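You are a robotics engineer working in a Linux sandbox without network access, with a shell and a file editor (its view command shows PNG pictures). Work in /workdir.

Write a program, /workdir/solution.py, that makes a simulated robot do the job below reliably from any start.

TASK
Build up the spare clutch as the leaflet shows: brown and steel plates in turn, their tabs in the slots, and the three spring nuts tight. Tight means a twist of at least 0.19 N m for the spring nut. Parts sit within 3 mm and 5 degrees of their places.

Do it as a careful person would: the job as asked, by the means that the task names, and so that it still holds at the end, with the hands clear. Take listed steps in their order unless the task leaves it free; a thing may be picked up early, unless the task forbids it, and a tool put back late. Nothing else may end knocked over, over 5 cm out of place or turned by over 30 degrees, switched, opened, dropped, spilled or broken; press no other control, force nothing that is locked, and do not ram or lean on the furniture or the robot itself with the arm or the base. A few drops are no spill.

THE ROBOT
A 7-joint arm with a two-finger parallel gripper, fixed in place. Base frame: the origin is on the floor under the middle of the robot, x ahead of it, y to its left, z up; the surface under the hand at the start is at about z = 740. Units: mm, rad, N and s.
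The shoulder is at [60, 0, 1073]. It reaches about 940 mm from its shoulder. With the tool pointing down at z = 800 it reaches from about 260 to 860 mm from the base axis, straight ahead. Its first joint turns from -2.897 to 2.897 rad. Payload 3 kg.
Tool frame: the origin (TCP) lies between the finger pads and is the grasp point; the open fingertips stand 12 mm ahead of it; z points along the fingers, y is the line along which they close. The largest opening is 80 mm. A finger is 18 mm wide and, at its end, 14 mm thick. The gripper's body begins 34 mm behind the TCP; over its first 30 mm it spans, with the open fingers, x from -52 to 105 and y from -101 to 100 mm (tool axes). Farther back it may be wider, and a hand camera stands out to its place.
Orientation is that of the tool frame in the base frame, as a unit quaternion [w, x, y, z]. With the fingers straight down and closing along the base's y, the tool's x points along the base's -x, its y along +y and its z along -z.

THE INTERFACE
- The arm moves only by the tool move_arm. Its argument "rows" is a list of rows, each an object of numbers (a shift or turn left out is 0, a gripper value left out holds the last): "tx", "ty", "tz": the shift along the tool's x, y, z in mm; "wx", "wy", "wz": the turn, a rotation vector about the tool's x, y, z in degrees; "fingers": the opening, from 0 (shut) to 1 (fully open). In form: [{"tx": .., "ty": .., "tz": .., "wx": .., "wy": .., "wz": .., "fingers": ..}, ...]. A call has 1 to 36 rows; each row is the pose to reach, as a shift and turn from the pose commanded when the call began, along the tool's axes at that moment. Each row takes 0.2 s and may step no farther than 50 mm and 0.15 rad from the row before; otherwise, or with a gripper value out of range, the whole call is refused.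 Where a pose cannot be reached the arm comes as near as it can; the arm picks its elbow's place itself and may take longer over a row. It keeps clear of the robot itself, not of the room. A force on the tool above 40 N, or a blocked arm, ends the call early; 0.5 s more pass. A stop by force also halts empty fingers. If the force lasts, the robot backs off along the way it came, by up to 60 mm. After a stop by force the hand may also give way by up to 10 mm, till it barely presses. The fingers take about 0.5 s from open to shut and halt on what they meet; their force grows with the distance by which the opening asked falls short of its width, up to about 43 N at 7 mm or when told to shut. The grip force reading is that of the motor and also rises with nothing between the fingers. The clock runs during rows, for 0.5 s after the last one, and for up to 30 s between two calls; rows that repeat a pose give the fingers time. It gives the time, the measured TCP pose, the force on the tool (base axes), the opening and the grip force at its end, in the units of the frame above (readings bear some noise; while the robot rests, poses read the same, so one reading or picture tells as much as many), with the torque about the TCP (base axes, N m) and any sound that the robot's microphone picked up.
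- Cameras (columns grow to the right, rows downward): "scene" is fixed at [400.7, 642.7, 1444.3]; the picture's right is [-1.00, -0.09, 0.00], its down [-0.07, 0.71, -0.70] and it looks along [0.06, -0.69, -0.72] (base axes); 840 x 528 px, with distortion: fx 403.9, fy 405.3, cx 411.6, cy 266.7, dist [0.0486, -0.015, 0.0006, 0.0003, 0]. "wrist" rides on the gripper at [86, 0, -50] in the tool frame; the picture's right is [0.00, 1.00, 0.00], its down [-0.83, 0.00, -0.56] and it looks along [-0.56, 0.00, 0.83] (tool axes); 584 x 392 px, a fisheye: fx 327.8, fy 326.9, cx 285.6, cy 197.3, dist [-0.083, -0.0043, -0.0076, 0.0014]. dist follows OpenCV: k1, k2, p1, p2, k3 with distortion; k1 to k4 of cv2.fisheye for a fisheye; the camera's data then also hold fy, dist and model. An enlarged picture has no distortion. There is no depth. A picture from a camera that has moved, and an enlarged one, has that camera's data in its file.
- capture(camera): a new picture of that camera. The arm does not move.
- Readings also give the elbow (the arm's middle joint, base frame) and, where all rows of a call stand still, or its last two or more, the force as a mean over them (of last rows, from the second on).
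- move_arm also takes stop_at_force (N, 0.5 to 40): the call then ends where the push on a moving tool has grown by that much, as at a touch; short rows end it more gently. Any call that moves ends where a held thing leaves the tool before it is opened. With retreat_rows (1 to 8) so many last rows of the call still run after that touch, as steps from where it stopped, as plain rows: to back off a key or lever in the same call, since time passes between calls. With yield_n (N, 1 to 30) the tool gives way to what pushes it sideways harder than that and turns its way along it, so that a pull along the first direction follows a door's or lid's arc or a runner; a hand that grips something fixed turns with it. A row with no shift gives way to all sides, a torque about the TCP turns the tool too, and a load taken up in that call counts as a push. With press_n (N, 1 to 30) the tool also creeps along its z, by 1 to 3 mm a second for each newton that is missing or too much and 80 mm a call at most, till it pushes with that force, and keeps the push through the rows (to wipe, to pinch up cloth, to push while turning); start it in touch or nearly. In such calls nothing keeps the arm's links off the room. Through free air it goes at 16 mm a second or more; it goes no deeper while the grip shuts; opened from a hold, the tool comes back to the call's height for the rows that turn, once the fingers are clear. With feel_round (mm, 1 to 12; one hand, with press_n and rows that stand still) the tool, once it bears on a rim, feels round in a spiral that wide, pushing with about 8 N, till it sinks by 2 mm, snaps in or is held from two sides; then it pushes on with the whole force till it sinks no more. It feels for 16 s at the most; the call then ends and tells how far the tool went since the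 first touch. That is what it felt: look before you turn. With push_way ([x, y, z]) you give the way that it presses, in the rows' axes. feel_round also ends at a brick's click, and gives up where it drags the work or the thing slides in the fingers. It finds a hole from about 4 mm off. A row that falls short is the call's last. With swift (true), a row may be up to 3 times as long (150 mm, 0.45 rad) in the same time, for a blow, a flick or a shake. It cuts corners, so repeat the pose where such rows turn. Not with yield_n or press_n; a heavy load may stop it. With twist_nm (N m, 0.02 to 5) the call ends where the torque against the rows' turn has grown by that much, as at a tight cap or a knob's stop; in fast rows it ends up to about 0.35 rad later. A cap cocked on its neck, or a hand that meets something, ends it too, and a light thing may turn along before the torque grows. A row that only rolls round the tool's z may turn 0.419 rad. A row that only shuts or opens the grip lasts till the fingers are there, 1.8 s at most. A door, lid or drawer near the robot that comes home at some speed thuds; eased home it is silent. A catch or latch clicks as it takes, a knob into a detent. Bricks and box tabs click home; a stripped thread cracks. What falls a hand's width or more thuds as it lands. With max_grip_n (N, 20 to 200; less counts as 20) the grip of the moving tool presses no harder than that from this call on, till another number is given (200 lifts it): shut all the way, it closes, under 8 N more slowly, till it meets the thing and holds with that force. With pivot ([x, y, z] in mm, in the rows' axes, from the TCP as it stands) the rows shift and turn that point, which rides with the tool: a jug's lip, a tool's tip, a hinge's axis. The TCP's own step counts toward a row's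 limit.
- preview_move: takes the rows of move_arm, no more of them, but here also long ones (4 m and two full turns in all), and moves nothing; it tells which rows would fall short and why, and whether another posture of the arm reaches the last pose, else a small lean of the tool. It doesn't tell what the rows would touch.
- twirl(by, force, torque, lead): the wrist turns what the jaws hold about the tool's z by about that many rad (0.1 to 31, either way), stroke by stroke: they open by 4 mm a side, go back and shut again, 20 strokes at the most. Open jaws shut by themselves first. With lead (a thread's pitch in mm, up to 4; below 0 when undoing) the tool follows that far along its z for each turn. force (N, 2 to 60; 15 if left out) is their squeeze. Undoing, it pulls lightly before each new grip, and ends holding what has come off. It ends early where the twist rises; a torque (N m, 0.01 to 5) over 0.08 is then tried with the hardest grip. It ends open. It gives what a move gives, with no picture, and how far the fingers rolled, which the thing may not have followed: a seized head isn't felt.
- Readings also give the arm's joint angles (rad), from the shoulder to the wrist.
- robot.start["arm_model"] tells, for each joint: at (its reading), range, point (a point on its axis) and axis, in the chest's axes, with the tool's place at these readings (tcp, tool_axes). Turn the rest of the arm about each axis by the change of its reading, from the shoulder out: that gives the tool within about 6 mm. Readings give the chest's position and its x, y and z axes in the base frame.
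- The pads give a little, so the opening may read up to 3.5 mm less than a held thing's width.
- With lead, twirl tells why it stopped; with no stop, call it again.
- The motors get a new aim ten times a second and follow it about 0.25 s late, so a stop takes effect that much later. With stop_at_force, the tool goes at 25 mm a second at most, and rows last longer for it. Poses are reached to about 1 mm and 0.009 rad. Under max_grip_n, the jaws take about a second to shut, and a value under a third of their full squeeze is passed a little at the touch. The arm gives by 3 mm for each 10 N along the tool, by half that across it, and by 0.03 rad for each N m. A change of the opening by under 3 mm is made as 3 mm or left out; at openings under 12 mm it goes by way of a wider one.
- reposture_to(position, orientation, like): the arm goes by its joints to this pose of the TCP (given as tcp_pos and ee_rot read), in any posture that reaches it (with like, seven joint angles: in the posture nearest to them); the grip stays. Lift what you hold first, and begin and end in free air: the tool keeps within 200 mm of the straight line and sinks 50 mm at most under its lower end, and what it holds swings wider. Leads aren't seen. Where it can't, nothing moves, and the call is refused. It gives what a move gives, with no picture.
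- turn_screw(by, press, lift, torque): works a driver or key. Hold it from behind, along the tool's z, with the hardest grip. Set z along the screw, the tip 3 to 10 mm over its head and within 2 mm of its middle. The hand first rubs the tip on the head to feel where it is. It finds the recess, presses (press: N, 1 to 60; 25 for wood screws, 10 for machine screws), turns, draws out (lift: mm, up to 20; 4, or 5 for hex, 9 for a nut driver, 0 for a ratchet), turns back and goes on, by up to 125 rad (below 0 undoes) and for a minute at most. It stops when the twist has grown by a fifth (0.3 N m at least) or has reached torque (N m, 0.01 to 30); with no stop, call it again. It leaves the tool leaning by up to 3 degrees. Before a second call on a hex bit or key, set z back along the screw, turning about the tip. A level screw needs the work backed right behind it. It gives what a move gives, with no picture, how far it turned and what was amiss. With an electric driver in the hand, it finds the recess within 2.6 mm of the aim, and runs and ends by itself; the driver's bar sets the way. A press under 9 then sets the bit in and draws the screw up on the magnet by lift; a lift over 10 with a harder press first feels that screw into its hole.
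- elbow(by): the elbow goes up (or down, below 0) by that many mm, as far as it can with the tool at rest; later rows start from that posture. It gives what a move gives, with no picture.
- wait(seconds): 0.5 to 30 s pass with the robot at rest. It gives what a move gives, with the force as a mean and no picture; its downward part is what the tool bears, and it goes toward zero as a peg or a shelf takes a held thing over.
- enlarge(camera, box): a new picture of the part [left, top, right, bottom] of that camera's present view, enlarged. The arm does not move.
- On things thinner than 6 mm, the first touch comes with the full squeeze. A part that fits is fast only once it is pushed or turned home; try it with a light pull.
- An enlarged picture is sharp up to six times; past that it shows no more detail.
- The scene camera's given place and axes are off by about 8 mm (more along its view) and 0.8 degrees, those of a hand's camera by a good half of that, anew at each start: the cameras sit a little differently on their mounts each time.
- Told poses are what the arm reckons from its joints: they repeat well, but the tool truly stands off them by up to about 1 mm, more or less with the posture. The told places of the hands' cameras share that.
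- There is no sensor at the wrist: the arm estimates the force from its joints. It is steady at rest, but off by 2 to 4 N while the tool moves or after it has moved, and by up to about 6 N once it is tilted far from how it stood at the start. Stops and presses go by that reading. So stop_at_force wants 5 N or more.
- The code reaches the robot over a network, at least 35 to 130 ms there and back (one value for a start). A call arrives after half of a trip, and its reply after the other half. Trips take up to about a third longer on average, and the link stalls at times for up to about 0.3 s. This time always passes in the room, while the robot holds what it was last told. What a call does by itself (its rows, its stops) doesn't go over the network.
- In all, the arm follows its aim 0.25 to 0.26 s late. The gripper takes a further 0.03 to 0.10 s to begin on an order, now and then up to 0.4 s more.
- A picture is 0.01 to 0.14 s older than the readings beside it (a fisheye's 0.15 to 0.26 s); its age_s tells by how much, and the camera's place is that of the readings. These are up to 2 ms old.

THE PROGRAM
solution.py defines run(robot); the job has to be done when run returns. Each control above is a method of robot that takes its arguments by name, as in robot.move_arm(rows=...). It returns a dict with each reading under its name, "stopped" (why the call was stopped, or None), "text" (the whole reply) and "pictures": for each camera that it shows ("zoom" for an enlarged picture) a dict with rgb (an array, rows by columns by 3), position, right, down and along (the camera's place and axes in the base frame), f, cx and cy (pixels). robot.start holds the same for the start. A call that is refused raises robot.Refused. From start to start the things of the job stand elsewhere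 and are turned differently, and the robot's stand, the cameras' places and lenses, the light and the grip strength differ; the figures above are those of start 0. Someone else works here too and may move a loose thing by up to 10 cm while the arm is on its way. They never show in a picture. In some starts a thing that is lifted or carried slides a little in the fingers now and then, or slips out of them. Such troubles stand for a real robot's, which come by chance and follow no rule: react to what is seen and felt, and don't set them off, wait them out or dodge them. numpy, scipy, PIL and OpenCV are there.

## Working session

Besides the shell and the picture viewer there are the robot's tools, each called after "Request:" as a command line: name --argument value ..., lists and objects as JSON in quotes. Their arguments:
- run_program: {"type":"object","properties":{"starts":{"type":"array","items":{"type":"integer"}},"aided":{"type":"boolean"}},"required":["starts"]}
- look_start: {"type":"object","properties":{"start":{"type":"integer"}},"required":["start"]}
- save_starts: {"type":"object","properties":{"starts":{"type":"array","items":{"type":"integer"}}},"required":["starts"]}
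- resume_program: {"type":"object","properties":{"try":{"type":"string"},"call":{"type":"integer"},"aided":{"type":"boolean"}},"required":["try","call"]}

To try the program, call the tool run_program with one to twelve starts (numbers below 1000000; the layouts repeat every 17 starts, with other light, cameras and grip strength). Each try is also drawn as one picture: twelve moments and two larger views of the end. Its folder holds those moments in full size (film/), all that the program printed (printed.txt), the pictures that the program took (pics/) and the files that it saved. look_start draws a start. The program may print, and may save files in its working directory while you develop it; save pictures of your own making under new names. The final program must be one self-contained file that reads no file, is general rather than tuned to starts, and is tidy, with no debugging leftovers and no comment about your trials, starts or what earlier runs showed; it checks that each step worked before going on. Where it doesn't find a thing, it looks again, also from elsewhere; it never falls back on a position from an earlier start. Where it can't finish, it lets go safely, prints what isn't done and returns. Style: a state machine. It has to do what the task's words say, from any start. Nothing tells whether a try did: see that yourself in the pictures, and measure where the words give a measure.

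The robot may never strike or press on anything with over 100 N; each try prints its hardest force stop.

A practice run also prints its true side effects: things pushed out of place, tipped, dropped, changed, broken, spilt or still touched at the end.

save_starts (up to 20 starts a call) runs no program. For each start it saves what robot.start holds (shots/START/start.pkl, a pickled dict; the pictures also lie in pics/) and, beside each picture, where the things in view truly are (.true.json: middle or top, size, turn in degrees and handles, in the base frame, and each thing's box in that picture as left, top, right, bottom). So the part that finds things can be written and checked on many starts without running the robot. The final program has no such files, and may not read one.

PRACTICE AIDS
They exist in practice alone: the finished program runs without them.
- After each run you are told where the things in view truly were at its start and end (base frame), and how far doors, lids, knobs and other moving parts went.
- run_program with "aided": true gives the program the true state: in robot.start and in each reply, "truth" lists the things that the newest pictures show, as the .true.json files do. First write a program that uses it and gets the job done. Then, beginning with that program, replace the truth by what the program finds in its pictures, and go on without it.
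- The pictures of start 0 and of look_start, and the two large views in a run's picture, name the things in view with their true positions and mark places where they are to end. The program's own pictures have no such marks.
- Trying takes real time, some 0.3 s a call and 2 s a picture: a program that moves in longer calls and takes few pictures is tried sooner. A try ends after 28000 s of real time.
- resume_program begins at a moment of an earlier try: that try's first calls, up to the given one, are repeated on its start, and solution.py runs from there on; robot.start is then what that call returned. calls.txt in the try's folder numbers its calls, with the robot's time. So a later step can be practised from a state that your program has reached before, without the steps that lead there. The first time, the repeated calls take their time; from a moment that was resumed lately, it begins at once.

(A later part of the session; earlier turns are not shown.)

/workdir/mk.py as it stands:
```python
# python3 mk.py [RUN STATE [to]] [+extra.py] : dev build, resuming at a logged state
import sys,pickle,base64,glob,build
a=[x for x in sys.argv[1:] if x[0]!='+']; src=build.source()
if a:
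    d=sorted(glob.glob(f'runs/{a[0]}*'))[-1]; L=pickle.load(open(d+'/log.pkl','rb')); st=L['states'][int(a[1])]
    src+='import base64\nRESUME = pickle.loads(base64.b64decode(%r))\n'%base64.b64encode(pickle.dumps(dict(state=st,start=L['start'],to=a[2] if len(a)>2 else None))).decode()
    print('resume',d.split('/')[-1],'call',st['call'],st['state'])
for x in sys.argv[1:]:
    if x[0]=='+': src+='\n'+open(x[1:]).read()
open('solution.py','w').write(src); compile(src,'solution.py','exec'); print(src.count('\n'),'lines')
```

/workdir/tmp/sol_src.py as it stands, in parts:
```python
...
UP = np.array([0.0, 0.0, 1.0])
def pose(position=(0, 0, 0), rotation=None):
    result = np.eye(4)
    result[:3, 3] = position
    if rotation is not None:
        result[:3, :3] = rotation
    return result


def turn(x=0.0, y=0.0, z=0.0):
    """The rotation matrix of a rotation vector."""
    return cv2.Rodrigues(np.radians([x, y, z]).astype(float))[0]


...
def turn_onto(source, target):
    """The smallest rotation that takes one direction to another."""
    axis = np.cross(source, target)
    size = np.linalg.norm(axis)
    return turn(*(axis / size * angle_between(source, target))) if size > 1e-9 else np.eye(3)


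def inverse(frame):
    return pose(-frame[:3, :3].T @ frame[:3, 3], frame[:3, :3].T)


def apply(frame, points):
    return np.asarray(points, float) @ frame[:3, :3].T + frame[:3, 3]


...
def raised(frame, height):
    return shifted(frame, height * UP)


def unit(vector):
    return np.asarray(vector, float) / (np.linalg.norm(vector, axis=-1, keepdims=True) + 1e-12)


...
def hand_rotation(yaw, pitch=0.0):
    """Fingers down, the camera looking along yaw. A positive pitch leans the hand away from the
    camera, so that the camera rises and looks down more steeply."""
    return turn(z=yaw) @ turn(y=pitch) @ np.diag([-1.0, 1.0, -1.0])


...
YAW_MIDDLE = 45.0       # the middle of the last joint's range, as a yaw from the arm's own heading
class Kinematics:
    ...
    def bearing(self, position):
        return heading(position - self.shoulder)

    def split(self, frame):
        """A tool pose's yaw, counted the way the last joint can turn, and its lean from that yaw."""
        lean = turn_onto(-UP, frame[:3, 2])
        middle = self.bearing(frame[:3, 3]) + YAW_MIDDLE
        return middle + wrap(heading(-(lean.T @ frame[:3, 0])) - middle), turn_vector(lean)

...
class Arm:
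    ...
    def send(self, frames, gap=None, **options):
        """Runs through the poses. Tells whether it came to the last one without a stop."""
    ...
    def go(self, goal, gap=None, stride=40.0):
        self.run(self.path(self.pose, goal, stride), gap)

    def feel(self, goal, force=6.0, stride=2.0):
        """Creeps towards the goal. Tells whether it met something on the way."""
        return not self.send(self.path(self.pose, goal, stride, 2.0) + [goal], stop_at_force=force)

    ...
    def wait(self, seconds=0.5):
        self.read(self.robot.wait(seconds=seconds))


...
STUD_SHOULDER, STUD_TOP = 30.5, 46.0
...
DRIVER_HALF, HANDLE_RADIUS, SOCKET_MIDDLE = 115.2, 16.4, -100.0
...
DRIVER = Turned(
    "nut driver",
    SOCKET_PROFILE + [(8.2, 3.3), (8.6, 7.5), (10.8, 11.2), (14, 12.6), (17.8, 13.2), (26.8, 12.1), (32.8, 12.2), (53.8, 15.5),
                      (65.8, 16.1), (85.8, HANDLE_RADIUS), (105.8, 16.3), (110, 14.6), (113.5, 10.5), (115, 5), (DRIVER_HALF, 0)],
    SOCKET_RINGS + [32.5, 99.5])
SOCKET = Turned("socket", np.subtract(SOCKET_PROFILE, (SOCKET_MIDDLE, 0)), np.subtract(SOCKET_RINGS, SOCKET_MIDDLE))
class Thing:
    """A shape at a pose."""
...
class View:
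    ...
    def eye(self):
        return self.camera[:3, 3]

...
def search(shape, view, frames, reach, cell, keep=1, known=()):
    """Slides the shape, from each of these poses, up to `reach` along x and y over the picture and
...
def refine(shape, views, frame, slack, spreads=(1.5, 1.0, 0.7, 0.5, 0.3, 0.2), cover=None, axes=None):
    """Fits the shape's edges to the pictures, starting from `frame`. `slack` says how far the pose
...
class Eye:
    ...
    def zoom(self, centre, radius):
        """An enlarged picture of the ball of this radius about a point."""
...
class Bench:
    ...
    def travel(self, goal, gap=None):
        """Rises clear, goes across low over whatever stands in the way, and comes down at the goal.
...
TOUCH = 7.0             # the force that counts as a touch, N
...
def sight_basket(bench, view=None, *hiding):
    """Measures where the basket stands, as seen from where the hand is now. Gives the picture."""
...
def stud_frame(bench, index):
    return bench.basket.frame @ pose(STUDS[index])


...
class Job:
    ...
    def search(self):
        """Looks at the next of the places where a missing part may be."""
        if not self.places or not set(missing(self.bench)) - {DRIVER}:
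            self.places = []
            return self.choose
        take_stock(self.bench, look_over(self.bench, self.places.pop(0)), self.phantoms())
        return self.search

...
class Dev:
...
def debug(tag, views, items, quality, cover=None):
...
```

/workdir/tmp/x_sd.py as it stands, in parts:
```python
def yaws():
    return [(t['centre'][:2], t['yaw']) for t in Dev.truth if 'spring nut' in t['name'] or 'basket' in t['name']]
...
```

```bash
cd /workdir; cat src/80_hands.py src/85_nuts.py
```

```text
# ----------------------------------------------------------------------------------------------
# Handling the parts
# ----------------------------------------------------------------------------------------------

HARD_GRIP, SOFT_GRIP = 200, 20
TOUCH = 7.0             # the force that counts as a touch, N


class Lost(Setback):
    """A loose part is not where it was thought to be."""


class BasketLost(Setback):
    """The basket is not where it was thought to be."""


def misfit(shape, a, b):
    """How far apart two poses of a shape are, in mm and in degrees, turns that don't matter left out."""
    angle = angle_between(a[:3, 2], b[:3, 2])
    if shape in RINGS or shape is COVER:
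        angle = max(angle, abs(wrap(heading((inverse(a) @ b)[:3, 0]), GRIP_SYMMETRY[shape])))
    return np.linalg.norm(a[:3, 3] - b[:3, 3]), angle


def inspect(bench, part):
    """Looks closely at a loose part from two sides, and gives it with the pose at which it lies."""
    shape, terrain, frame = part.shape, bench.terrain(part), part.frame
    radius, distance, slant = (26, 150, 28) if is_small(shape) else (78, 200, 20)
    for _ in range(3):
        aim, views = frame[:3, 3], []
        ground = np.r_[aim[:2], min(aim[2], terrain.height(aim + polar(LOOKS[shape].radii[0], 45)))]
        for _ in range(2):
            views.append(bench.look(aim, radius, distance, slant, avoid=[view.eye for view in views], target=part))
        frame, quality = identify(shape, views, ground, 14, terrain.buries, frame)
        debug('inspect', views, [(shape, frame)], quality, terrain.buries)  # DEV
        if quality < LEAST_QUALITY:
            break
        if math.dist(frame[:3, 3], aim) < 9:
            return Thing(shape, frame)
    raise Lost("the %s is not where it was" % shape.name)


def squared(hold):
    """A part's pose in the tool's frame, once the pads have centred it and set its axis square."""
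    axis = hold[:3, 2]
    endwise = abs(axis[1]) > 0.7
    rotation = turn_onto(axis, unit(axis * (not endwise, endwise, not endwise))) @ hold[:3, :3]
    return pose(hold[:3, 3] * (1, endwise, 1), rotation)


def pick(bench, part, grip, tool):
    """Takes the part, after a last look from just above it."""
    arm, shape, terrain = bench.arm, part.shape, bench.terrain(part)
    bench.travel(raised(tool, 35), grip.opening)
    view = bench.eye.zoom(part.position, shape.radius + 12)
    frame, quality = refine(shape, [view], part.frame, (1, 1, 0.5, 1, 1, 1), cover=terrain.buries)
    debug('pregrasp', [view], [(shape, frame)], quality, terrain.buries)  # DEV
    if quality < 0.8 * LEAST_QUALITY or misfit(shape, frame, part.frame)[0] > 3:
        raise Lost("the %s has moved" % shape.name)
    tool = shifted(tool, frame[:3, 3] - part.position)
    part_frame = pose(frame[:3, 3], part.frame[:3, :3])
    arm.go(raised(tool, 22))
    flush = shape in RINGS and apply(grip.tool, FINGERTIP * UP)[2] > 0
    arm.feel(raised(tool, -3.0 * flush), TOUCH)
    if arm.position[2] > tool[2, 3] + 2.5:
        raise Lost("the fingers met something on their way to the %s" % shape.name)
    arm.fingers(0, max_grip_n=SOFT_GRIP if shape is SPRING else HARD_GRIP)
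    print('   grip', shape.name, 'gap', arm.gap, 'of', grip.width, 'slant', round(grip.slant), 'tilt', round(angle_between(tool[:3, 2], -UP)), 'short', round(arm.position[2] - tool[2, 3], 1))  # DEV
    if not -3.5 < arm.gap - grip.width < 2.0:
        arm.fingers(grip.opening)
        raise Lost("the fingers missed the %s" % shape.name)
    bench.loose.remove(part)
    hold = inverse(arm.pose) @ part_frame
    bench.held, bench.held_width = Thing(shape, squared(hold) if is_small(shape) else hold), grip.width
    lift_off(bench, 30)
    if not holds(bench):
        raise Setback("the %s did not come with the fingers" % shape.name)


def lift_off(bench, height):
    bench.arm.go(raised(bench.arm.pose, height), stride=15.0)


def holds(bench):
    return bench.held is not None and bench.arm.gap > bench.held_width - 4.0


def sight_held(bench):
    """Measures how the part lies in the fingers. Gives the picture."""
    arm, shape = bench.arm, bench.held.shape
    if not holds(bench):
        raise Setback("the %s slipped out of the fingers" % shape.name)
    expected, axes, cover = arm.pose @ bench.held.frame, arm.pose[:3, :3], within([bench.basket])
    view = bench.eye.zoom(expected[:3, 3], shape.radius + 14)
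    if len(visible_edges(shape, expected, view, cover)[0]) < 0.6 * len(visible_edges(shape, expected, view)[0]):
        return view
    # The pads keep a small part square, and a spring's outline does not tell how it has swung between them.
    slack = (2, 1, 2, 0.1, 0.1, 0.1) if shape is SPRING else (2, 1, 2, 1, 6, 1) if is_small(shape) else (2, 1, 2, 3, 6, 3)
    frame, quality = refine(shape, [view], expected, slack, cover=cover, axes=axes)
    if quality < 0.65:
        pad = arm.pose @ pose(6 * UP)
        frames = [pad @ pose((0, 0, slide), turn(y=swing)) @ inverse(pad) @ expected for slide in (0, -4, 4, 8)
                  for swing in ((0,) if shape is SPRING else (0, -8, 8, -16, 16, -26, 26, -38, 38))]
        for _, guess in search(shape, view, frames, 12, 0.4 if is_small(shape) else 0.8, 6):
            guess, merit = refine(shape, [view], guess, slack, cover=cover, axes=axes)
            aside = axes[:, 1] @ (guess - expected)[:3, 3]
            if merit > quality + 0.05 and abs(aside) < (2.0 if is_small(shape) else 15.0):
                frame, quality = guess, merit
    debug('held', [view], [(shape, frame)], quality, cover)  # DEV
    print('      moved in hand', np.round(axes.T @ (frame - expected)[:3, 3], 2), np.round(axes.T @ turn_vector(frame @ inverse(expected)), 1), 'gap', arm.gap)  # DEV
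    if quality < LEAST_QUALITY:
        raise Setback("the %s is not to be made out in the fingers" % shape.name)
    # One picture tells a small part's distance poorly: unless it has slid, what was known of that stands.
    ray, shift = unit(expected[:3, 3] - view.eye), (frame - expected)[:3, 3]
    if is_small(shape) and np.linalg.norm(np.cross(ray, shift)) < 0.7 and abs(ray @ shift) < 2.0:
        frame = shifted(frame, -(ray @ shift) * ray)
    bench.held = Thing(shape, inverse(arm.pose) @ frame)
    return view


def sight_basket(bench, view=None, *hiding):
    """Measures where the basket stands, as seen from where the hand is now. Gives the picture."""
    view = view or bench.eye.zoom(apply(bench.basket.frame, 18 * UP), 66)
    held = [Thing(bench.held.shape, view.tool @ bench.held.frame)] if bench.held else []
    cover = within(bench.fitted + held + list(hiding))
    known = raised(bench.basket.frame, bench.table.height + BASKET_FLOOR - bench.basket.position[2])
    fits = [refine(BASKET, [view], frame, (2, 2, 1, 0.1, 0.1, 1), spreads, cover)
            for frame, spreads in ((bench.basket.frame, (0.7, 0.5, 0.3, 0.2)), (known, (1.5, 1.0, 0.7, 0.5, 0.3, 0.2)))]
    if max(quality for _, quality in fits) < 0.58:
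        frames = [known @ pose(rotation=turn(z=yaw)) for yaw in range(-12, 13, 3)]
        fits.append(locate(BASKET, [view], frames, 20, 1.0, (3, 3, 1, 0.1, 0.1, 2), 3, cover))
    frame, quality = max(fits, key=lambda fit: fit[1])
    debug('basket', [view], [(BASKET, frame)], quality, cover)  # DEV
    if quality < 0.5:
        raise BasketLost("the basket is not where it was")
    bench.put_basket(pose(frame[:3, 3], turn(z=heading(frame[:, 0]))))
    return view


def let_go(bench):
    """Opens the fingers and draws them straight up."""
    bench.arm.fingers(bench.arm.gap + RELEASE + 1)
    bench.held = None
    lift_off(bench, 45)


def bring_to_seat(bench, step):
    """Puts the held part on its seat. Tells whether that can be done as it lies in the fingers."""
    arm, shape = bench.arm, step.shape
    entry = bench.terrain().lift(apply(bench.basket.frame @ step.frame, shape.skin), 4) + 2.5
    hover = STUD_TOP + (25 if shape in (SPRING, NUT) else 6) - step.skin()[:, 2].min()
    for attempt in range(7):
        _, plan = plan_seating(bench, step, bench.held.frame, bench.held_width, arm.pose if attempt else None)
        if plan is None:
            return False
        tool, drop = plan
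        ready = raised(tool, max(entry, drop))
        off = np.linalg.norm(apply(ready, bench.held.position) - apply(arm.pose, bench.held.position))
        askew = np.linalg.norm(turn_vector(ready @ inverse(arm.pose)))
        print('      to seat: off %.2f askew %.2f drop %.1f entry %.1f' % (off, askew, drop, entry))  # DEV
        if attempt == 0 or askew > 8:
            bench.travel(raised(tool, hover))
            view = sight_held(bench)
            sight_basket(bench, None if is_small(shape) else view)
        elif off < 1.0 and askew < (3.0 if is_small(shape) else 1.0):
            break
        else:
            arm.go(ready, stride=8.0)
            sight_held(bench)
    else:
        raise Setback("the %s does not stay still in the fingers" % shape.name)
    arm.go(ready, stride=8.0)
    if entry > drop:
        arm.feel(raised(tool, drop - 1.0), TOUCH)
        short = arm.position[2] - raised(tool, drop)[2, 3]
        print('      seated short by %.1f' % short, arm.force, arm.reply['stopped'] is not None)  # DEV
        # A spring that is well over its stud finds the rest of the way by itself.
        if short > (20.0 if shape is SPRING else 2.5):
            raise Setback("the %s caught on its way to its seat" % shape.name)
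    let_go(bench)
    return True


def check_seated(bench, step):
    """Looks into the basket. Gives the part as it lies at its seat, or None if it doesn't."""
    shape, seat = step.shape, bench.basket.frame @ step.frame
    bench.travel(bench.viewpoint(seat[:3, 3], 170, 20, heading(-bench.arm.pose[:3, 0])))
    view = sight_basket(bench, None, Thing(shape, seat))
    seat = bench.basket.frame @ step.frame
    if is_small(shape):
        view = bench.eye.zoom(seat[:3, 3], 24)
    cover = within([bench.basket] + bench.fitted[6:])
    frames = [seat @ pose(rotation=turn(z=spin)) for spin in (range(0, 60, 6) if shape is NUT else (0,))]
    frame = pose(seat[:3, 3], search(shape, view, frames, 2, 0.4)[0][1][:3, :3])
    frame, quality = best_fit(shape, [view], [refine(shape, [view], frame, (1, 1, 1, 2, 2, 2), cover=cover)], cover)
    debug('check', [view], [(shape, frame)], quality, cover)  # DEV
    print('      check off %.2f askew %.2f' % misfit(shape, seat, frame), (inverse(seat) @ frame)[:3, 3].round(2))  # DEV
    return as_fitted(bench, step, frame) if quality > LEAST_QUALITY else None


def as_fitted(bench, step, frame):
    """The step's part, if at this pose it lies in its seat; else None."""
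    seat = bench.basket.frame @ step.frame
    off, askew = misfit(step.shape, seat, frame)
    return Thing(step.shape, frame if step.shape is NUT else seat) if off < 2.8 and askew < 5 else None


def rummage(bench, shape, phantoms):
    """Looks from three sides for a part that has fallen on the basket. Gives it, or None."""
    radius, distance = (85, 190) if is_small(shape) else (140, 260)
    views = []
    for _ in range(3):
        views.append(bench.look(bench.basket.position + 10 * UP, radius, distance, 18, avoid=[view.eye for view in views]))
    return find_in_basket(shape, views, [bench.basket] + bench.fitted, bench.terrain(), phantoms)


def park(bench):
    """Lays the held part on a free spot. Gives it as it is expected to lie there."""
    arm = bench.arm
    bench.travel(raised(plan_parking(bench), 30))
    with contextlib.suppress(Setback):
        sight_held(bench)
    if not holds(bench):
        raise Setback("the %s slipped out of the fingers" % bench.held.shape.name)
    tool = plan_parking(bench)
    bench.travel(raised(tool, 12))
    arm.feel(raised(tool, 0.5), TOUCH)
    part = Thing(bench.held.shape, arm.pose @ bench.held.frame)
    bench.loose.append(part)
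    let_go(bench)
    return part


def nudge(bench, part, first, last):
    """Pushes the part along with the shut fingers. Gives it as it is expected to lie then."""
    arm = bench.arm
    bench.travel(raised(first, 25), 0.0)
    if not arm.feel(first, TOUCH) or arm.position[2] < first[2, 3] + 2.5:
        arm.feel(last, TOUCH)
    push = (arm.position - first[:3, 3]) * (1, 1, 0)
    lift_off(bench, 40)
    return Thing(part.shape, shifted(part.frame, push))


# ----------------------------------------------------------------------------------------------
# Screwing the nuts down
# ----------------------------------------------------------------------------------------------

STROKE = 240.0          # a multiple of 60 degrees, so that the pads meet flats again
NUT_OPENING = 18.0
SEATED_TWIST, MOST_TWIST = 0.3, 0.55


def stud_frame(bench, index):
    return bench.basket.frame @ pose(STUDS[index])


def sight_nut(bench, index):
    """Looks at a nut on its stud from just above. Gives its height over the basket's floor, and the
    heading of one of its corners."""
    foot = stud_frame(bench, index)
    above = raised(pose(foot[:3, 3], hand_rotation(bench.bearing(foot[:3, 3]) + YAW_MIDDLE)), STUD_TOP + 42)
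    bench.travel(above, NUT_OPENING)
    sight_basket(bench)
    foot = stud_frame(bench, index)
    view = bench.eye.zoom(foot[:3, 3] + 43 * UP, 20)
    frames = [foot @ pose(height * UP, turn(z=spin)) for height in np.arange(34.0, 47.0) for spin in range(0, 60, 6)]
    cover = within([bench.basket])
    fits = [refine(NUT, [view], frame, (0.2, 0.2, 2, 0.5, 0.5, 5), (0.7, 0.5, 0.3, 0.2), cover)
            for _, frame in search(NUT, view, frames, 0.4, 0.4, 4)]
    frame, quality = max(fits, key=lambda fit: fit[1])
    debug('nut', [view], [(NUT, frame)], quality, cover)  # DEV
    print('      nut at', (inverse(foot) @ frame)[:3, 3].round(2), 'yaw %.1f' % wrap(heading(frame[:, 0]), 60))  # DEV
    if quality < 0.4:
        raise Setback("the nut is not to be made out on its stud")
    return frame[2, 3] - foot[2, 3], heading(frame[:, 0])


def grip_nut(bench, index, height, corner, lead):
    """Takes the nut by two flats, with the wrist this far round from the middle of its range."""
    arm, foot = bench.arm, stud_frame(bench, index)[:3, 3]
    yaw = bench.bearing(foot) + YAW_MIDDLE + lead
    tool = pose(foot + (height + FLANGE_TOP + 1.8 + FINGERTIP) * UP, hand_rotation(yaw + wrap(corner - yaw, 60)))
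    arm.go(raised(tool, 14), NUT_OPENING)
    arm.feel(tool, TOUCH)
    if arm.position[2] > tool[2, 3] + 2.5:
        raise Setback("the fingers met something on their way to the nut")
    shut_on_nut(arm)


def shut_on_nut(arm):
    arm.fingers(0, max_grip_n=HARD_GRIP)
    if not -2.0 < arm.gap - HEX_FLATS < 2.5:
        raise Setback("the fingers missed the nut")


def run_down(arm, strokes):
    """Turns the gripped nut stroke by stroke, till the twist rises."""
    for stroke in range(strokes):
        if stroke:
            arm.fingers(NUT_OPENING)
            arm.roll(-STROKE, 22.0)
            shut_on_nut(arm)
        done = arm.roll(STROKE, 16.0, twist_nm=SEATED_TWIST)
        print('      stroke', done, arm.gap, arm.force, arm.position, arm.reply['torque'], 'yaw %.1f' % arm.kinematics.split(arm.pose)[0])  # DEV
        if not done:
            return


def tighten(arm):
    """Turns the gripped nut on till it stands against the hardest grip: then its corners force the
    fingers apart, which takes well over the twist that is asked. Tells whether that came about."""
    shut = arm.gap
    for _ in range(8):
        done = arm.roll(18.0, 3.0, twist_nm=MOST_TWIST)
        print('      tighten', done, arm.gap, arm.force, arm.reply['torque'], arm.reply['grasp_force'], 'yaw %.1f' % arm.kinematics.split(arm.pose)[0])  # DEV
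        if not done or arm.gap > shut + 0.45:
            return True
    return False
```

```bash
cd /workdir; cat src/90_job.py src/95_dev.py; cat tmp/x_sd.py tmp/x_drv3.py tmp/x_show.py
```

```text
# ----------------------------------------------------------------------------------------------
# The job, as a state machine: each state is a method that gives the next state
# ----------------------------------------------------------------------------------------------

MOST_SETBACKS = 8       # in any one step of the leaflet
MOST_TRIES = 14         # picks or rounds of screwing in any one step


class Job:
    def __init__(self, robot):
        self.bench = Bench(robot)
        self.part = None                # the loose part that is being dealt with
        self.plan = None                # the grip on it and the tool's pose for that
        self.tight = 0                  # how many nuts are tight
        self.places = []                # lists of points still to be searched for a missing part
        self.lost = []                  # parts that were not where they were thought to be
        self.setback, self.failed = None, None
        self.counts = collections.Counter()

    @property
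    def step(self):
        return STEPS[len(self.bench.fitted)]

    def count(self, what):
        """Counts an event of the present step, and tells how often it has happened."""
        key = what, len(self.bench.fitted), self.tight
        self.counts[key] += 1
        return self.counts[key]

    def run(self):
        state = self.calibrate
        state = resume(self, state)  # DEV
        while state is not None:
            trace(self, state)  # DEV
            try:
                inject(self, state)  # DEV
                state = state()
            except (Setback, self.bench.robot.Refused) as setback:
                print("Setback: %s." % setback)
                if state == self.give_up:
                    return
                if state != self.recover:
                    self.setback, self.failed = setback, state
                state = self.recover if self.count("setback") <= MOST_SETBACKS else self.give_up

    def calibrate(self):
        calibrate_eye(self.bench, first_sight(self.bench))
        return self.map

    def map(self):
        map_bench(self.bench)
        return self.survey

    def survey(self):
        """Looks over both boards and round them for all loose things."""
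        bench = self.bench
        plates = look_over(bench, lattice(bench, bench.plate_board.position, (-75, 75)))
        springs = look_over(bench, lattice(bench, bench.spring_board.position, (-175, 0, 175)))
        bench.plate_board, bench.spring_board = (
            Thing(board.shape, refine(board.shape, views, board.frame, (3, 3, 1, 0.1, 0.1, 1), (3, 2, 1.5, 1, 0.7, 0.5))[0])
            for board, views in ((bench.plate_board, plates), (bench.spring_board, springs)))
        bench.loose = []
        take_stock(bench, plates + springs, self.phantoms())
        return self.choose

    def phantoms(self):
        """What was twice taken for a part at the same place, and was none."""
        return [a for a, b in itertools.combinations(self.lost, 2) if np.linalg.norm(a.position - b.position) < 8]

    def rummage(self):
        """Looks in and on the basket for what is missing."""
        bench = self.bench
        for shape in set(missing(bench)) - {DRIVER}:
            part = rummage(bench, shape, self.phantoms())
            if part and shape is self.step.shape and as_fitted(bench, self.step, part.frame) and self.count("found") < 3:
                self.places = []
                return self.check
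            bench.loose += [part] * bool(part)
        return self.search

    def search(self):
        """Looks at the next of the places where a missing part may be."""
        if not self.places or not set(missing(self.bench)) - {DRIVER}:
            self.places = []
            return self.choose
        take_stock(self.bench, look_over(self.bench, self.places.pop(0)), self.phantoms())
        return self.search

    def widen_search(self):
        """Tries in turn the boards, and the basket with the whole table."""
        bench = self.bench
        attempt = self.count("search")
        if attempt > 4:
            return self.give_up
        if attempt % 2:
            return self.survey
        rows = [[apply(bench.table.frame, (x, y, 0)) for x in np.arange(80 - bench.table.half[0], 150, 150)]
                for y in np.arange(90 - bench.table.half[1], bench.table.half[1], 165)]
        self.places = [a + b[::-1] for a, b in zip(rows[::2], rows[1::2] + [[]])]
        return self.rummage

    def choose(self):
        bench = self.bench
        if sum(part.shape is NUT for part in bench.fitted) > self.tight:
            return self.screw
        if len(bench.fitted) == len(STEPS):
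            return self.finish
        parts = [part for part in bench.loose if part.shape is self.step.shape]
        if not parts:
            return self.widen_search
        self.part = min(parts, key=lambda part: flat_distance(part.position, bench.basket.position))
        return self.inspect

    def inspect(self):
        bench = self.bench
        if self.count("try") > MOST_TRIES:
            return self.give_up
        part = inspect(bench, self.part)
        bench.loose[bench.loose.index(self.part)] = self.part = part
        others = [other for other in bench.loose if other is not part and other.shape is not DRIVER]
        for other in others:
            if lies_on(other, part):
                self.part = other
                return self.inspect
        self.plan = plan_to_fit(bench, part, self.step) if part.shape is self.step.shape else None
        if self.plan:
            return self.pick_to_fit
        self.plan = plan_to_lay(bench, part, tilt_of(part.frame) - 25) or plan_to_lay(bench, part)
        if self.plan:
            return self.pick_to_park
        self.plan = plan_nudge(bench, part)
        if self.plan:
            return self.nudge
        raise Setback("there is no way to take the %s" % part.shape.name)

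    def nudge(self):
        index = self.bench.loose.index(self.part)
        self.bench.loose[index] = self.part = nudge(self.bench, self.part, *self.plan)
        return self.inspect

    def pick_to_fit(self):
        pick(self.bench, self.part, *self.plan)
        return self.fit

    def pick_to_park(self):
        pick(self.bench, self.part, *self.plan)
        return self.park

    def park(self):
        self.part = park(self.bench)
        return self.inspect if self.part.shape is self.step.shape else self.choose

    def fit(self):
        return self.check if bring_to_seat(self.bench, self.step) else self.park

    def check(self):
        part = check_seated(self.bench, self.step)
        if part is None:
            raise Setback("the %s is not in its seat" % self.step.shape.name)
        self.bench.fitted.append(part)
        return self.choose

    def screw(self):
        bench, arm = self.bench, self.bench.arm
        if self.count("try") > MOST_TRIES:
            return self.give_up
        height, corner = sight_nut(bench, self.tight)
        seated = height < NUT_SEAT + 0.8
        grip_nut(bench, self.tight, height, corner, 60 if seated else STROKE / 2)
        if not seated:
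            run_down(arm, 4)
        elif tighten(arm):
            self.tight += 1
        arm.fingers(NUT_OPENING)
        lift_off(bench, 20)
        return self.choose

    def recover(self):
        """Gets the hand clear after a setback, and decides where to take up the work."""
        bench, arm = self.bench, self.bench.arm
        arm.wait()
        if self.failed in (self.calibrate, self.map):
            return self.failed
        if self.failed == self.screw:
            arm.fingers(NUT_OPENING)
        dropped = bench.held is not None and not holds(bench)
        if dropped:
            where, bench.held = apply(arm.pose, bench.held.position), None
        lift_off(bench, max(5.0, bench.table.height + BASKET_FLOOR + STUD_TOP + 30 - arm.position[2]))
        if isinstance(self.setback, BasketLost):
            find_basket_again(bench)
        if bench.held is not None:
            return self.fit if self.failed in (self.pick_to_fit, self.fit) and self.count("refit") < 4 else self.park
        if isinstance(self.setback, Lost):
            bench.loose.remove(self.part)
            self.lost.append(self.part)
            where = self.part.position
        elif self.failed == self.check:
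            where = bench.basket.position
        elif not dropped:
            return self.choose
        self.places = [lattice(bench, where, (-45, 45)), lattice(bench, where, (-150, 0, 150))]
        return self.rummage if flat_distance(where, bench.basket.position) < 110 else self.search

    def finish(self):
        lift_off(self.bench, 120)
        print("The clutch is built and its three nuts are tight.")

    def give_up(self):
        bench = self.bench
        left = [step.shape.name for step in STEPS[len(bench.fitted):]]
        print("Not done: %d of 3 nuts are tight; still to be fitted: %s." % (self.tight, ", ".join(left) or "nothing"))
        with contextlib.suppress(Setback, bench.robot.Refused):
            if holds(bench):
                park(bench)
        if holds(bench):
            bench.arm.feel(raised(bench.arm.pose, bench.table.height - bench.arm.position[2]), TOUCH, 4.0)
        let_go(bench)


def run(robot):
    robot = Dev(robot)  # DEV
    try:  # DEV
        Job(robot).run()
    finally:  # DEV
        robot.save()  # DEV


import pickle, time, os
np.set_printoptions(precision=2, suppress=True, linewidth=200)
VERBOSE = False
RESUME = None
INJECT = None
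LOG = dict(views=[], states=[], fits=[], calls=[])
_view_of = Eye.view_of
def view_of(self, picture):
    v = _view_of(self, picture); v.number = len(LOG['views'])
    LOG['views'].append(dict(lens=v.lens, camera=v.camera, tool=v.tool, gap=v.gap, cast=v.cast, call=Dev.calls, truth=Dev.truth,
                             jpg=cv2.imencode('.jpg', np.asarray(picture['rgb'])[..., ::-1], [cv2.IMWRITE_JPEG_QUALITY, 97, cv2.IMWRITE_JPEG_SAMPLING_FACTOR, cv2.IMWRITE_JPEG_SAMPLING_FACTOR_444])[1]))
    return v
Eye.view_of = view_of
class Dev:
    calls = 0; truth = None; now = 0
    def __init__(s, robot):
        s._r = robot; s.start = robot.start; s.Refused = robot.Refused
        if RESUME: s.start = dict(RESUME['start'], pictures={'wrist': dict(rgb=np.zeros((2, 2, 3)), position=(0, 0, 0), right=(1, 0, 0), down=(0, 1, 0), along=(0, 0, 1))})
    def __getattr__(s, n):
        f = getattr(s._r, n)
        def g(**kw):
            r = f(**kw); Dev.calls += 1; Dev.now = r.get('time', Dev.now)
            if r.get('pictures'): Dev.truth = r.get('truth')
            LOG['calls'].append((n, kw, {k: v for k, v in r.items() if k not in ('pictures',)}))
            for l in r['text'].split('\n'):
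                if any(w in l for w in ('sound', 'heard', 'thud', 'click', 'crack', 'left the tool', 'fell short')): print('   !!', Dev.calls, n, l[:200])
            return r
        return g
    def save(s):
        LOG['start'] = {k: v for k, v in s.start.items() if k != 'pictures'}
        pickle.dump(LOG, open('log.pkl', 'wb'))
TRUE_NAME = {'pusher': 'pusher', 'spring': 'red', 'nut': 'spring nut', 'pressure plate': 'pressure', 'brown plate': 'brown', 'steel plate': 'steel', 'basket': 'basket', 'nut driver': 'driver', 'socket': 'none'}
def debug(tag, views, items, quality, cover=None):
    shape, frame = items[0]; text = ''
    truth = LOG['views'][views[-1].number]['truth']
    if truth:
        mid = apply(frame, sum(shape.bounds) / 2 if shape is not BASKET else (0, 0, 1))
        c = [t for t in truth if TRUE_NAME[shape.name] in t['name'] and 'board' not in t['name']]
        if c:
            t = min(c, key=lambda t: np.linalg.norm(mid - t['centre'])); text = 'err %s tilt %s yaw %s' % ((mid - t['centre']).round(1), t['tilt'], t['yaw'])
    LOG['fits'].append((tag, [v.number for v in views], shape.name, frame, quality, [visible_edges(shape, frame, v, cover)[0].astype(np.float32) for v in views]))
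    print('    #%d %s %s v%d q %.2f %s tilt %.1f yaw %.1f %s' % (len(LOG['fits']) - 1, tag, shape.name, views[-1].number, quality, frame[:3, 3].round(1), tilt_of(frame), heading(frame[:, 0]), text))
def trace(job, state):
    b = job.bench; pack = lambda t: None if t is None else (t.shape.name, t.frame)
    LOG['states'].append(dict(state=state.__name__, call=Dev.calls, views=len(LOG['views']), mount=b.eye.mount, cast=b.eye.cast, lens=b.eye.lens, size=b.eye.size, table=b.table and (b.table.frame, b.table.half),
        fixed=[pack(t) for t in (b.basket, b.leaflet, b.plate_board, b.spring_board)], loose=[pack(t) for t in b.loose], fitted=[pack(t) for t in b.fitted], held=pack(b.held), held_width=b.held_width, part=pack(job.part), tight=job.tight, reply={k: v for k, v in b.arm.reply.items() if k != 'pictures'}))
    if state.__name__ != 'choose': print('[%d] %s step %d call %d t %.0f cpu %.0f' % (len(LOG['states']) - 1, state.__name__, len(b.fitted), Dev.calls, Dev.now, time.process_time()))
def inject(job, state):
    if INJECT: INJECT(job, state)
def resume(job, state):
    if RESUME is None: return state
    st, b = RESUME['state'], job.bench
    shapes = {x.name: x for x in list(LOOKS) + [BASKET, LEAFLET, PLATE_BOARD, SPRING_BOARD]}; un = lambda t: t and Thing(shapes[t[0]], t[1] @ pose(rotation=turn(y=-87.6)) if t[0] == 'nut driver' and abs(t[1][2, 2]) > 0.99 and not st['held'] else t[1])
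    b.eye.mount, b.eye.cast, b.eye.lens, b.eye.size = st['mount'], st['cast'], st['lens'], st['size']
    b.table = Table(*st['table']); b.basket, b.leaflet, b.plate_board, b.spring_board = map(un, st['fixed'])
    b.loose, b.fitted, b.held, b.held_width = list(map(un, st['loose'])), list(map(un, st['fitted'])), un(st['held']), st['held_width']
    b.basket = Thing(BASKET, pose(b.basket.position, turn(z=heading(b.basket.frame[:, 0]))))
    job.part = st['part'] and next((t for t in b.loose if np.allclose(t.frame, st['part'][1])), un(st['part'])); job.tight = st['tight']
    Dev.calls = st['call']; b.arm.wait()
    return getattr(job, RESUME.get('to') or st['state'])
def yaws():
    return [(t['centre'][:2], t['yaw']) for t in Dev.truth if 'spring nut' in t['name'] or 'basket' in t['name']]
def sight_driver(bench):
    arm = bench.arm; expected, axes = arm.pose @ bench.held.frame, arm.pose[:3, :3]
    near, far = bench.eye.zoom(apply(expected, 72 * UP), 40), bench.eye.zoom(apply(expected, SOCKET_MIDDLE * UP), 30)
    fits = [refine(DRIVER, [near], expected @ pose(slide * UP), (2, 1, 2, 1, 2, 0.1), axes=axes) for slide in range(-9, 10, 3)]
    frame, q = max(fits, key=lambda fit: fit[1]); debug('handle', [near], [(DRIVER, frame)], q)
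    print('   handle', apply(inverse(arm.pose) @ frame, [(0, 0, -DRIVER_HALF), (0, 0, 90)]).round(2).tolist(), [round(f[1], 2) for f in fits])
    score, socket = search(SOCKET, far, [frame @ pose(SOCKET_MIDDLE * UP)], 25, 0.3)[0]
    socket, q = refine(SOCKET, [far], socket, (1, 1, 0.05, 0.1, 0.1, 0.1), (0.7, 0.5, 0.3, 0.2), axes=axes); debug('socket', [far], [(SOCKET, socket)], q)
    grip = apply(frame, 90 * UP)
    frame = pose(socket[:3, 3], turn_onto(frame[:3, 2], unit(grip - socket[:3, 3])) @ frame[:3, :3]) @ pose(-SOCKET_MIDDLE * UP)
    bench.held = Thing(DRIVER, inverse(arm.pose) @ frame)
    print('   held %.2f' % score, apply(bench.held.frame, [(0, 0, -DRIVER_HALF), (0, 0, 90)]).round(2).tolist())
def probe(job):
    bench, arm = job.bench, job.bench.arm; robot = arm.robot
    d = next(t for t in bench.loose if t.shape is DRIVER); bench.loose.remove(d)
    bench.held = Thing(DRIVER, pose((1.4, 0, 89), turn(x=180))); bench.held_width = 33
    sight_driver(bench)
    z0 = arm.position[2]; arm.feel(raised(arm.pose, -30), TOUCH); print('touch length', arm.position[2] - bench.spring_board.position[2]); lift_off(bench, 20)
    for index, T in ((0, 0.4), (1, 0.6), (2, 0.3)):
        foot = stud_frame(bench, index)[:3, 3]
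        def over(height):
            R = hand_rotation(bench.bearing(foot) + YAW_MIDDLE + 60)
            return pose(foot + (STUD_TOP + height) * UP - R @ apply(bench.held.frame, -DRIVER_HALF * UP), R)
        bench.travel(over(25)); sight_driver(bench); sight_basket(bench); print(yaws())
        foot = stud_frame(bench, index)[:3, 3]
        arm.go(over(5), stride=8); bench.eye.zoom(foot + STUD_TOP * UP, 25)
        t0 = Dev.now
        r = arm.read(robot.turn_screw(by=2.0, press=10, lift=9, torque=T))
        print('T', T, 'took', Dev.now - t0, [l for l in r['text'].split('\n') if not l.startswith(('chest', 'joint', 'elbow'))], (arm.position - over(0)[:3, 3]).round(1))
        bench.eye.zoom(foot + STUD_TOP * UP, 25)
        lift_off(bench, 25); show(bench, 'after'); print(yaws())
Job.probe = probe
def show(bench, tag, scene=False):
    arm = bench.arm
    v = bench.eye.whole(); t = [t for t in Dev.truth if 'driver' in t['name']]
    if scene:
        r = arm.robot.capture(camera='scene'); t = t or [t for t in r['truth'] if 'driver' in t['name']]
    s = ''
    if t:
        c, h = np.array(t[0]['centre']), np.array(t[0]['handles'][0]); loc = apply(inverse(arm.pose), np.array([c, h]))
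        s = 'centre in tool %s alpha %.1f tilt %s yaw %s' % (loc[0].round(1), math.degrees(math.atan2(loc[0][0], loc[0][2])), t[0]['tilt'], t[0]['yaw'])
    print(tag, 'v%d' % v.number, 'gap', arm.gap, 'F', arm.force, arm.reply['torque'], arm.position, s)
```

```bash
cd /workdir; cat > tmp/x_drv4.py <<'EOF'
def driver_hold(end):
    return pose(end, turn_onto(-UP, -unit(end)) @ turn(x=180)) @ pose(DRIVER_HALF * UP)
def socket_end(bench):
    return apply(bench.arm.pose @ bench.held.frame, -DRIVER_HALF * UP)
def sight_socket(bench, reach=25):
    arm = bench.arm; expected = arm.pose @ bench.held.frame @ pose(SOCKET_MIDDLE * UP)
    view = bench.eye.zoom(expected[:3, 3], 30)
    score, guess = search(SOCKET, view, [expected], reach, 0.3)[0]
    free, qf = refine(SOCKET, [view], guess, (3, 3, 6, 0.1, 0.1, 0.1), (0.7, 0.5, 0.3, 0.2, 0.2, 0.2))
    frame, q = refine(SOCKET, [view], guess, (1, 1, 0.05, 0.1, 0.1, 0.1), (0.7, 0.5, 0.3, 0.2)); debug('socket', [view], [(SOCKET, frame)], q)
    bench.held = Thing(DRIVER, driver_hold(apply(inverse(arm.pose) @ frame, (-DRIVER_HALF - SOCKET_MIDDLE) * UP)))
    print('   end %.2f' % score, apply(bench.held.frame, -DRIVER_HALF * UP), 'free', (free - frame)[:3, 3], round(qf, 2))
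def twist(bench, angle, step, **options):
    arm, hold = bench.arm, bench.held.frame
    angles = np.linspace(0, angle, math.ceil(abs(angle) / step) + 1)[1:].tolist() + [angle]
    return arm.send([arm.pose @ hold @ pose(rotation=turn(z=-a)) @ inverse(hold) for a in angles], **options)
def probe(job):
    bench, arm = job.bench, job.bench.arm; robot = arm.robot
    d = next(t for t in bench.loose if t.shape is DRIVER); bench.loose.remove(d)
    bench.held = Thing(DRIVER, driver_hold(np.array([-6.5, 1.8, 204.5]))); bench.held_width = 33
    sight_socket(bench)
    for index in range(3):
        foot = stud_frame(bench, index)[:3, 3]
        def over(height):
            end = apply(bench.held.frame, -DRIVER_HALF * UP)
            R = hand_rotation(bench.bearing(foot) + YAW_MIDDLE + 60) @ turn_onto(end, UP)
            return pose(foot + (STUD_TOP + height) * UP - R @ end, R)
        def say(tag): print('  ', tag, 'end', (socket_end(bench) - foot).round(2), 'yaw %.1f' % arm.kinematics.split(arm.pose)[0], 'F', arm.force, arm.reply['torque'], 'gap', arm.gap, arm.reply['stopped'], 't', Dev.now)
        bench.travel(over(20)); sight_socket(bench); sight_basket(bench); print(yaws())
        foot = stud_frame(bench, index)[:3, 3]
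        arm.go(over(7), stride=8); say('hover')
        arm.feel(over(-13), TOUCH); say('touch')
        sight_socket(bench, 5); say('seen')
        for k in range(14):
            if socket_end(bench)[2] - foot[2] < 39: break
            twist(bench, 5, 2.5, press_n=7); say('step')
        twist(bench, 0.01, 1, press_n=7); say('sunk'); sight_socket(bench, 5); say('seen')
        if index < 2:
            twist(bench, 70, 2.0, twist_nm=(0.35, 0.5)[index]); say('twist'); arm.wait(); say('rest')
        else:
            for k in range(20):
                twist(bench, 6, 2.0); say('more')
        twist(bench, -3, 1.5); say('back')
        arm.go(raised(arm.pose, 25), stride=4); say('up'); sight_socket(bench); print(yaws())
Job.probe = probe
EOF
python3 mk.py 021_start27 107 probe +tmp/x_drv4.py
```

```text
resume 021_start27 call 587 finish
2410 lines
```

Request:
resume_program --try "028_start27" --call 629 --aided true

```text
start 27: the program crashed; ended at 1336 s after 5 calls; force stops 0; side effects: cl driver is still touched; picture: runs/031_start27/film.png
truly, at the start (base frame, mm): clutch basket middle [539.0, 326.0, 785.0], turned -44.0 degrees; brown friction plate middle [257.0, 386.0, 758.0], turned -53.0 degrees; steel clutch plate middle [170.0, 503.0, 758.0], turned -53.0 degrees; brown friction plate middle [287.0, 590.0, 758.0], turned -53.0 degrees; steel clutch plate middle [374.0, 473.0, 758.0], turned -53.0 degrees; brown friction plate middle [830.0, 78.0, 758.0], turned -46.0 degrees; clutch pusher middle [579.0, 95.0, 756.0], turned -59.0 degrees; pressure plate middle [708.0, 190.0, 767.0], turned -159.0 degrees; red clutch spring middle [746.0, 14.0, 758.0], turned -157.0 degrees; red clutch spring middle [790.0, 4.0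, 758.0], turned 109.0 degrees; red clutch spring middle [561.0, 16.0, 749.0], turned 154.0 degrees; spring nut middle [622.0, 83.0, 754.0], turned -60.0 degrees; spring nut middle [634.0, 267.0, 745.0], turned 9.0 degrees; spring nut middle [550.0, 75.0, 754.0], turned -128.0 degrees; clutch plate board middle [272.0, 488.0, 748.0], turned -53.0 degrees
truly, at the end (base frame, mm): clutch basket middle [537.0, 326.0, 785.0], turned -44.0 degrees; brown friction plate middle [536.0, 326.0, 785.0], turned -104.0 degrees; brown friction plate middle [536.0, 326.0, 790.0], turned -105.0 degrees; brown friction plate middle [537.0, 326.0, 795.0], turned 76.0 degrees; pressure plate middle [536.0, 326.0, 806.0], turned -164.0 degrees; red clutch spring middle [543.0, 304.0, 809.0], turned -19.0 degrees; red clutch spring middle [551.0, 341.0, 809.0], turned 124.0 degrees; red clutch spring middle [515.0, 331.0, 809.0], turned 112.0 degrees; spring nut middle [552.0, 342.0, 823.0], turned -27.0 degrees; spring nut middle [515.0, 331.0, 823.0], turned -68.0 degrees; spring nut middle [543.0, 305.0, 823.0], turned -56.0 degrees; yellow nut driver middle [520.0, 329.0, 964.0], turned -37.0 degrees; clutch leaflet middle [745.0, 449.0, 873.0], turned -45.0 degrees; clutch plate board middle [272.0, 488.0, 748.0], turned -53.0 degrees; clutch spring board middle [724.0, 81.0, 750.0], turned -46.0 degrees
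[0] probe step 13 call 588 t 1330 cpu 1
    #0 socket socket v0 q 0.53 [676.1 -37.2 782.1] tilt 2.1 yaw -46.2 
   end 0.61 [ -5.92   1.89 204.5 ] free [ 2.01 -1.79  7.57] 0.7
    #1 socket socket v1 q 0.64 [515.7 331.3 863.5] tilt 0.1 yaw -39.2 
   end 0.55 [ -5.79   1.82 204.5 ] free [ 1.9  -1.31  7.18] 0.75
    #2 basket basket v2 q 0.78 [536.5 326.  784.1] tilt 0.1 yaw 135.9 err [-0.5 -0.   0.1] tilt 0 yaw -44.0
Traceback (most recent call last):
  File "solution.py", line 2298, in run
    Job(robot).run()
    ~~~~~~~~~~~~~~^^
  File "solution.py", line 2111, in run
    state = state()
  File "solution.py", line 2394, in probe
    bench.travel(over(20)); sight_socket(bench); sight_basket(bench); print(yaws())
                                                                            ^^^^
NameError: name 'yaws' is not defined
```

```bash
cd /workdir; cat >> tmp/x_drv4.py <<'EOF'
def yaws():
    return [(t['centre'][:2], t['yaw']) for t in Dev.truth if 'spring nut' in t['name'] or 'basket' in t['name']]
EOF
python3 mk.py 021_start27 107 probe +tmp/x_drv4.py
```

```text
resume 021_start27 call 587 finish
2412 lines
```

Request:
resume_program --try "028_start27" --call 629 --aided true

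```text
start 27: the program ran to its end; ended at 1444 s after 86 calls; force stops 0; side effects: cl driver is still touched; picture: runs/032_start27/film.png
truly, at the start (base frame, mm): clutch basket middle [539.0, 326.0, 785.0], turned -44.0 degrees; brown friction plate middle [257.0, 386.0, 758.0], turned -53.0 degrees; steel clutch plate middle [170.0, 503.0, 758.0], turned -53.0 degrees; brown friction plate middle [287.0, 590.0, 758.0], turned -53.0 degrees; steel clutch plate middle [374.0, 473.0, 758.0], turned -53.0 degrees; brown friction plate middle [830.0, 78.0, 758.0], turned -46.0 degrees; clutch pusher middle [579.0, 95.0, 756.0], turned -59.0 degrees; pressure plate middle [708.0, 190.0, 767.0], turned -159.0 degrees; red clutch spring middle [746.0, 14.0, 758.0], turned -157.0 degrees; red clutch spring middle [790.0, 4.0, 758.0], turned 109.0 degrees; red clutch spring middle [561.0, 16.0, 749.0], turned 154.0 degrees; spring nut middle [622.0, 83.0, 754.0], turned -60.0 degrees; spring nut middle [634.0, 267.0, 745.0], turned 9.0 degrees; spring nut middle [550.0, 75.0, 754.0], turned -128.0 degrees; clutch plate board middle [272.0, 488.0, 748.0], turned -53.0 degrees
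truly, at the end (base frame, mm): clutch basket middle [537.0, 326.0, 785.0], turned -44.0 degrees; brown friction plate middle [537.0, 326.0, 785.0], turned -105.0 degrees; steel clutch plate middle [536.0, 326.0, 792.0], turned -104.0 degrees; brown friction plate middle [536.0, 326.0, 790.0], turned -105.0 degrees; brown friction plate middle [537.0, 326.0, 795.0], turned 75.0 degrees; pressure plate middle [536.0, 326.0, 806.0], turned -165.0 degrees; red clutch spring middle [542.0, 304.0, 809.0], turned -20.0 degrees; red clutch spring middle [552.0, 341.0, 809.0], turned 120.0 degrees; red clutch spring middle [515.0, 331.0, 809.0], turned 111.0 degrees; spring nut middle [552.0, 342.0, 823.0], turned -85.0 degrees; spring nut middle [515.0, 331.0, 823.0], turned -91.0 degrees; spring nut middle [543.0, 305.0, 823.0], turned -73.0 degrees; yellow nut driver middle [551.0, 338.0, 959.0], turned -124.0 degrees; clutch leaflet middle [745.0, 449.0, 873.0], turned -45.0 degrees; clutch spring board middle [724.0, 81.0, 750.0], turned -46.0 degrees; clutch plate board middle [272.0, 488.0, 748.0], turned -53.0 degrees
t 1412.1
   more end [ 0.19 -0.4  34.86] yaw 113.7 F [-0.4  1.5 -1.1] [-0.04, 0.0, 0.09] gap 32.2 None t 1413.7
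   more end [ 0.06 -0.26 34.86] yaw 108.1 F [-2.7  3.2 -0.7] [-0.03, 0.03, 0.14] gap 32.2 None t 1415.0
   more end [ 0.42 -0.03 34.86] yaw 102.2 F [ 0.8  2.2 -1.5] [-0.11, 0.28, 0.16] gap 32.2 None t 1416.4
   more end [ 0.52 -0.09 34.96] yaw 96.2 F [-0.6  2.4  0.7] [0.07, 0.23, 0.16] gap 32.2 None t 1417.8
   more end [ 0.02 -0.37 34.96] yaw 90.5 F [ 2.3  3.2 -0.3] [0.01, 0.16, 0.22] gap 32.2 None t 1419.1
   more end [ 0.1   0.09 34.76] yaw 84.6 F [ 1.7  4.1 -0.4] [-0.08, 0.13, 0.36] gap 32.2 None t 1420.5
   more end [ 0.07  0.04 34.76] yaw 78.6 F [ 2.7  2.4 -1.2] [0.16, -0.08, 0.37] gap 32.2 None t 1421.8
   more end [-0.03 -0.17 34.76] yaw 72.9 F [ 3.3  4.2 -1.4] [-0.14, 0.15, 0.57] gap 32.2 None t 1423.2
   more end [ 0.44  0.08 34.76] yaw 67.0 F [ 4.6  4.2 -0.6] [-0.02, 0.26, 0.65] gap 32.2 None t 1424.6
   more end [ 0.4   0.2  34.86] yaw 61.1 F [ 1.8  4.4 -2. ] [0.06, 0.16, 0.7] gap 32.5 None t 1425.9
   more end [-1.02 -0.68 34.87] yaw 54.9 F [ 2.1  4.7 -2.3] [-0.07, 0.39, 0.56] gap 33.1 None t 1427.3
   more end [-0.8  -1.01 34.86] yaw 48.9 F [ 1.9  3.9 -1.7] [-0.25, 0.43, 0.61] gap 33.6 None t 1428.6
   more end [-1.12 -0.58 34.86] yaw 42.7 F [-1.3  1.3  0.4] [-0.03, 0.27, 0.73] gap 33.9 None t 1430.0
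   more end [-1.23 -0.68 34.86] yaw 36.9 F [ 0.9  0.6 -1.8] [0.06, 0.31, 0.57] gap 33.9 None t 1431.4
   more end [-1.34  0.13 34.76] yaw 30.2 F [-1.3  1.7 -0.7] [0.06, 0.12, 0.2] gap 33.3 None t 1432.7
   more end [-0.99  0.41 34.76] yaw 25.0 F [-0.6  0.8 -0.6] [0.08, 0.37, 0.66] gap 33.1 None t 1434.1
   more end [-0.64 -0.16 34.76] yaw 18.8 F [0.2 1.3 0.4] [0.29, 0.12, 0.65] gap 33.3 None t 1435.4
   more end [-0.66  0.22 34.76] yaw 12.2 F [ 0.6  2.7 -0.2] [0.37, 0.12, 0.68] gap 33.6 None t 1436.8
   more end [-0.23 -0.31 34.66] yaw 5.8 F [-0.4 -0.5 -1.4] [0.51, 0.04, 0.59] gap 33.6 None t 1438.2
   more end [ 0.2   0.51 34.66] yaw -0.5 F [-0.7  1.5  0.3] [0.15, 0.01, 0.57] gap 32.8 None t 1439.5
   back end [ 0.44 -0.07 34.66] yaw 2.1 F [ 2.4  0.5 -1.1] [0.28, 0.16, 0.11] gap 32.8 None t 1440.8
   up end [ 0.43 -0.15 59.26] yaw 2.5 F [ 0.75  1.64 -3.25] [-0.03, 0.18, -0.12] gap 32.8 None t 1443.5
    #15 socket socket v15 q 0.55 [553.1 341.1 858.2] tilt 0.1 yaw -177.5 
   end 0.54 [ -6.18   2.24 204.48] free [-3.23 -0.12  9.58] 0.77
[([537.0, 326.0], -44.0), ([552.0, 342.0], -85.0), ([515.0, 331.0], -91.0), ([543.0, 305.0], -73.0)]
```

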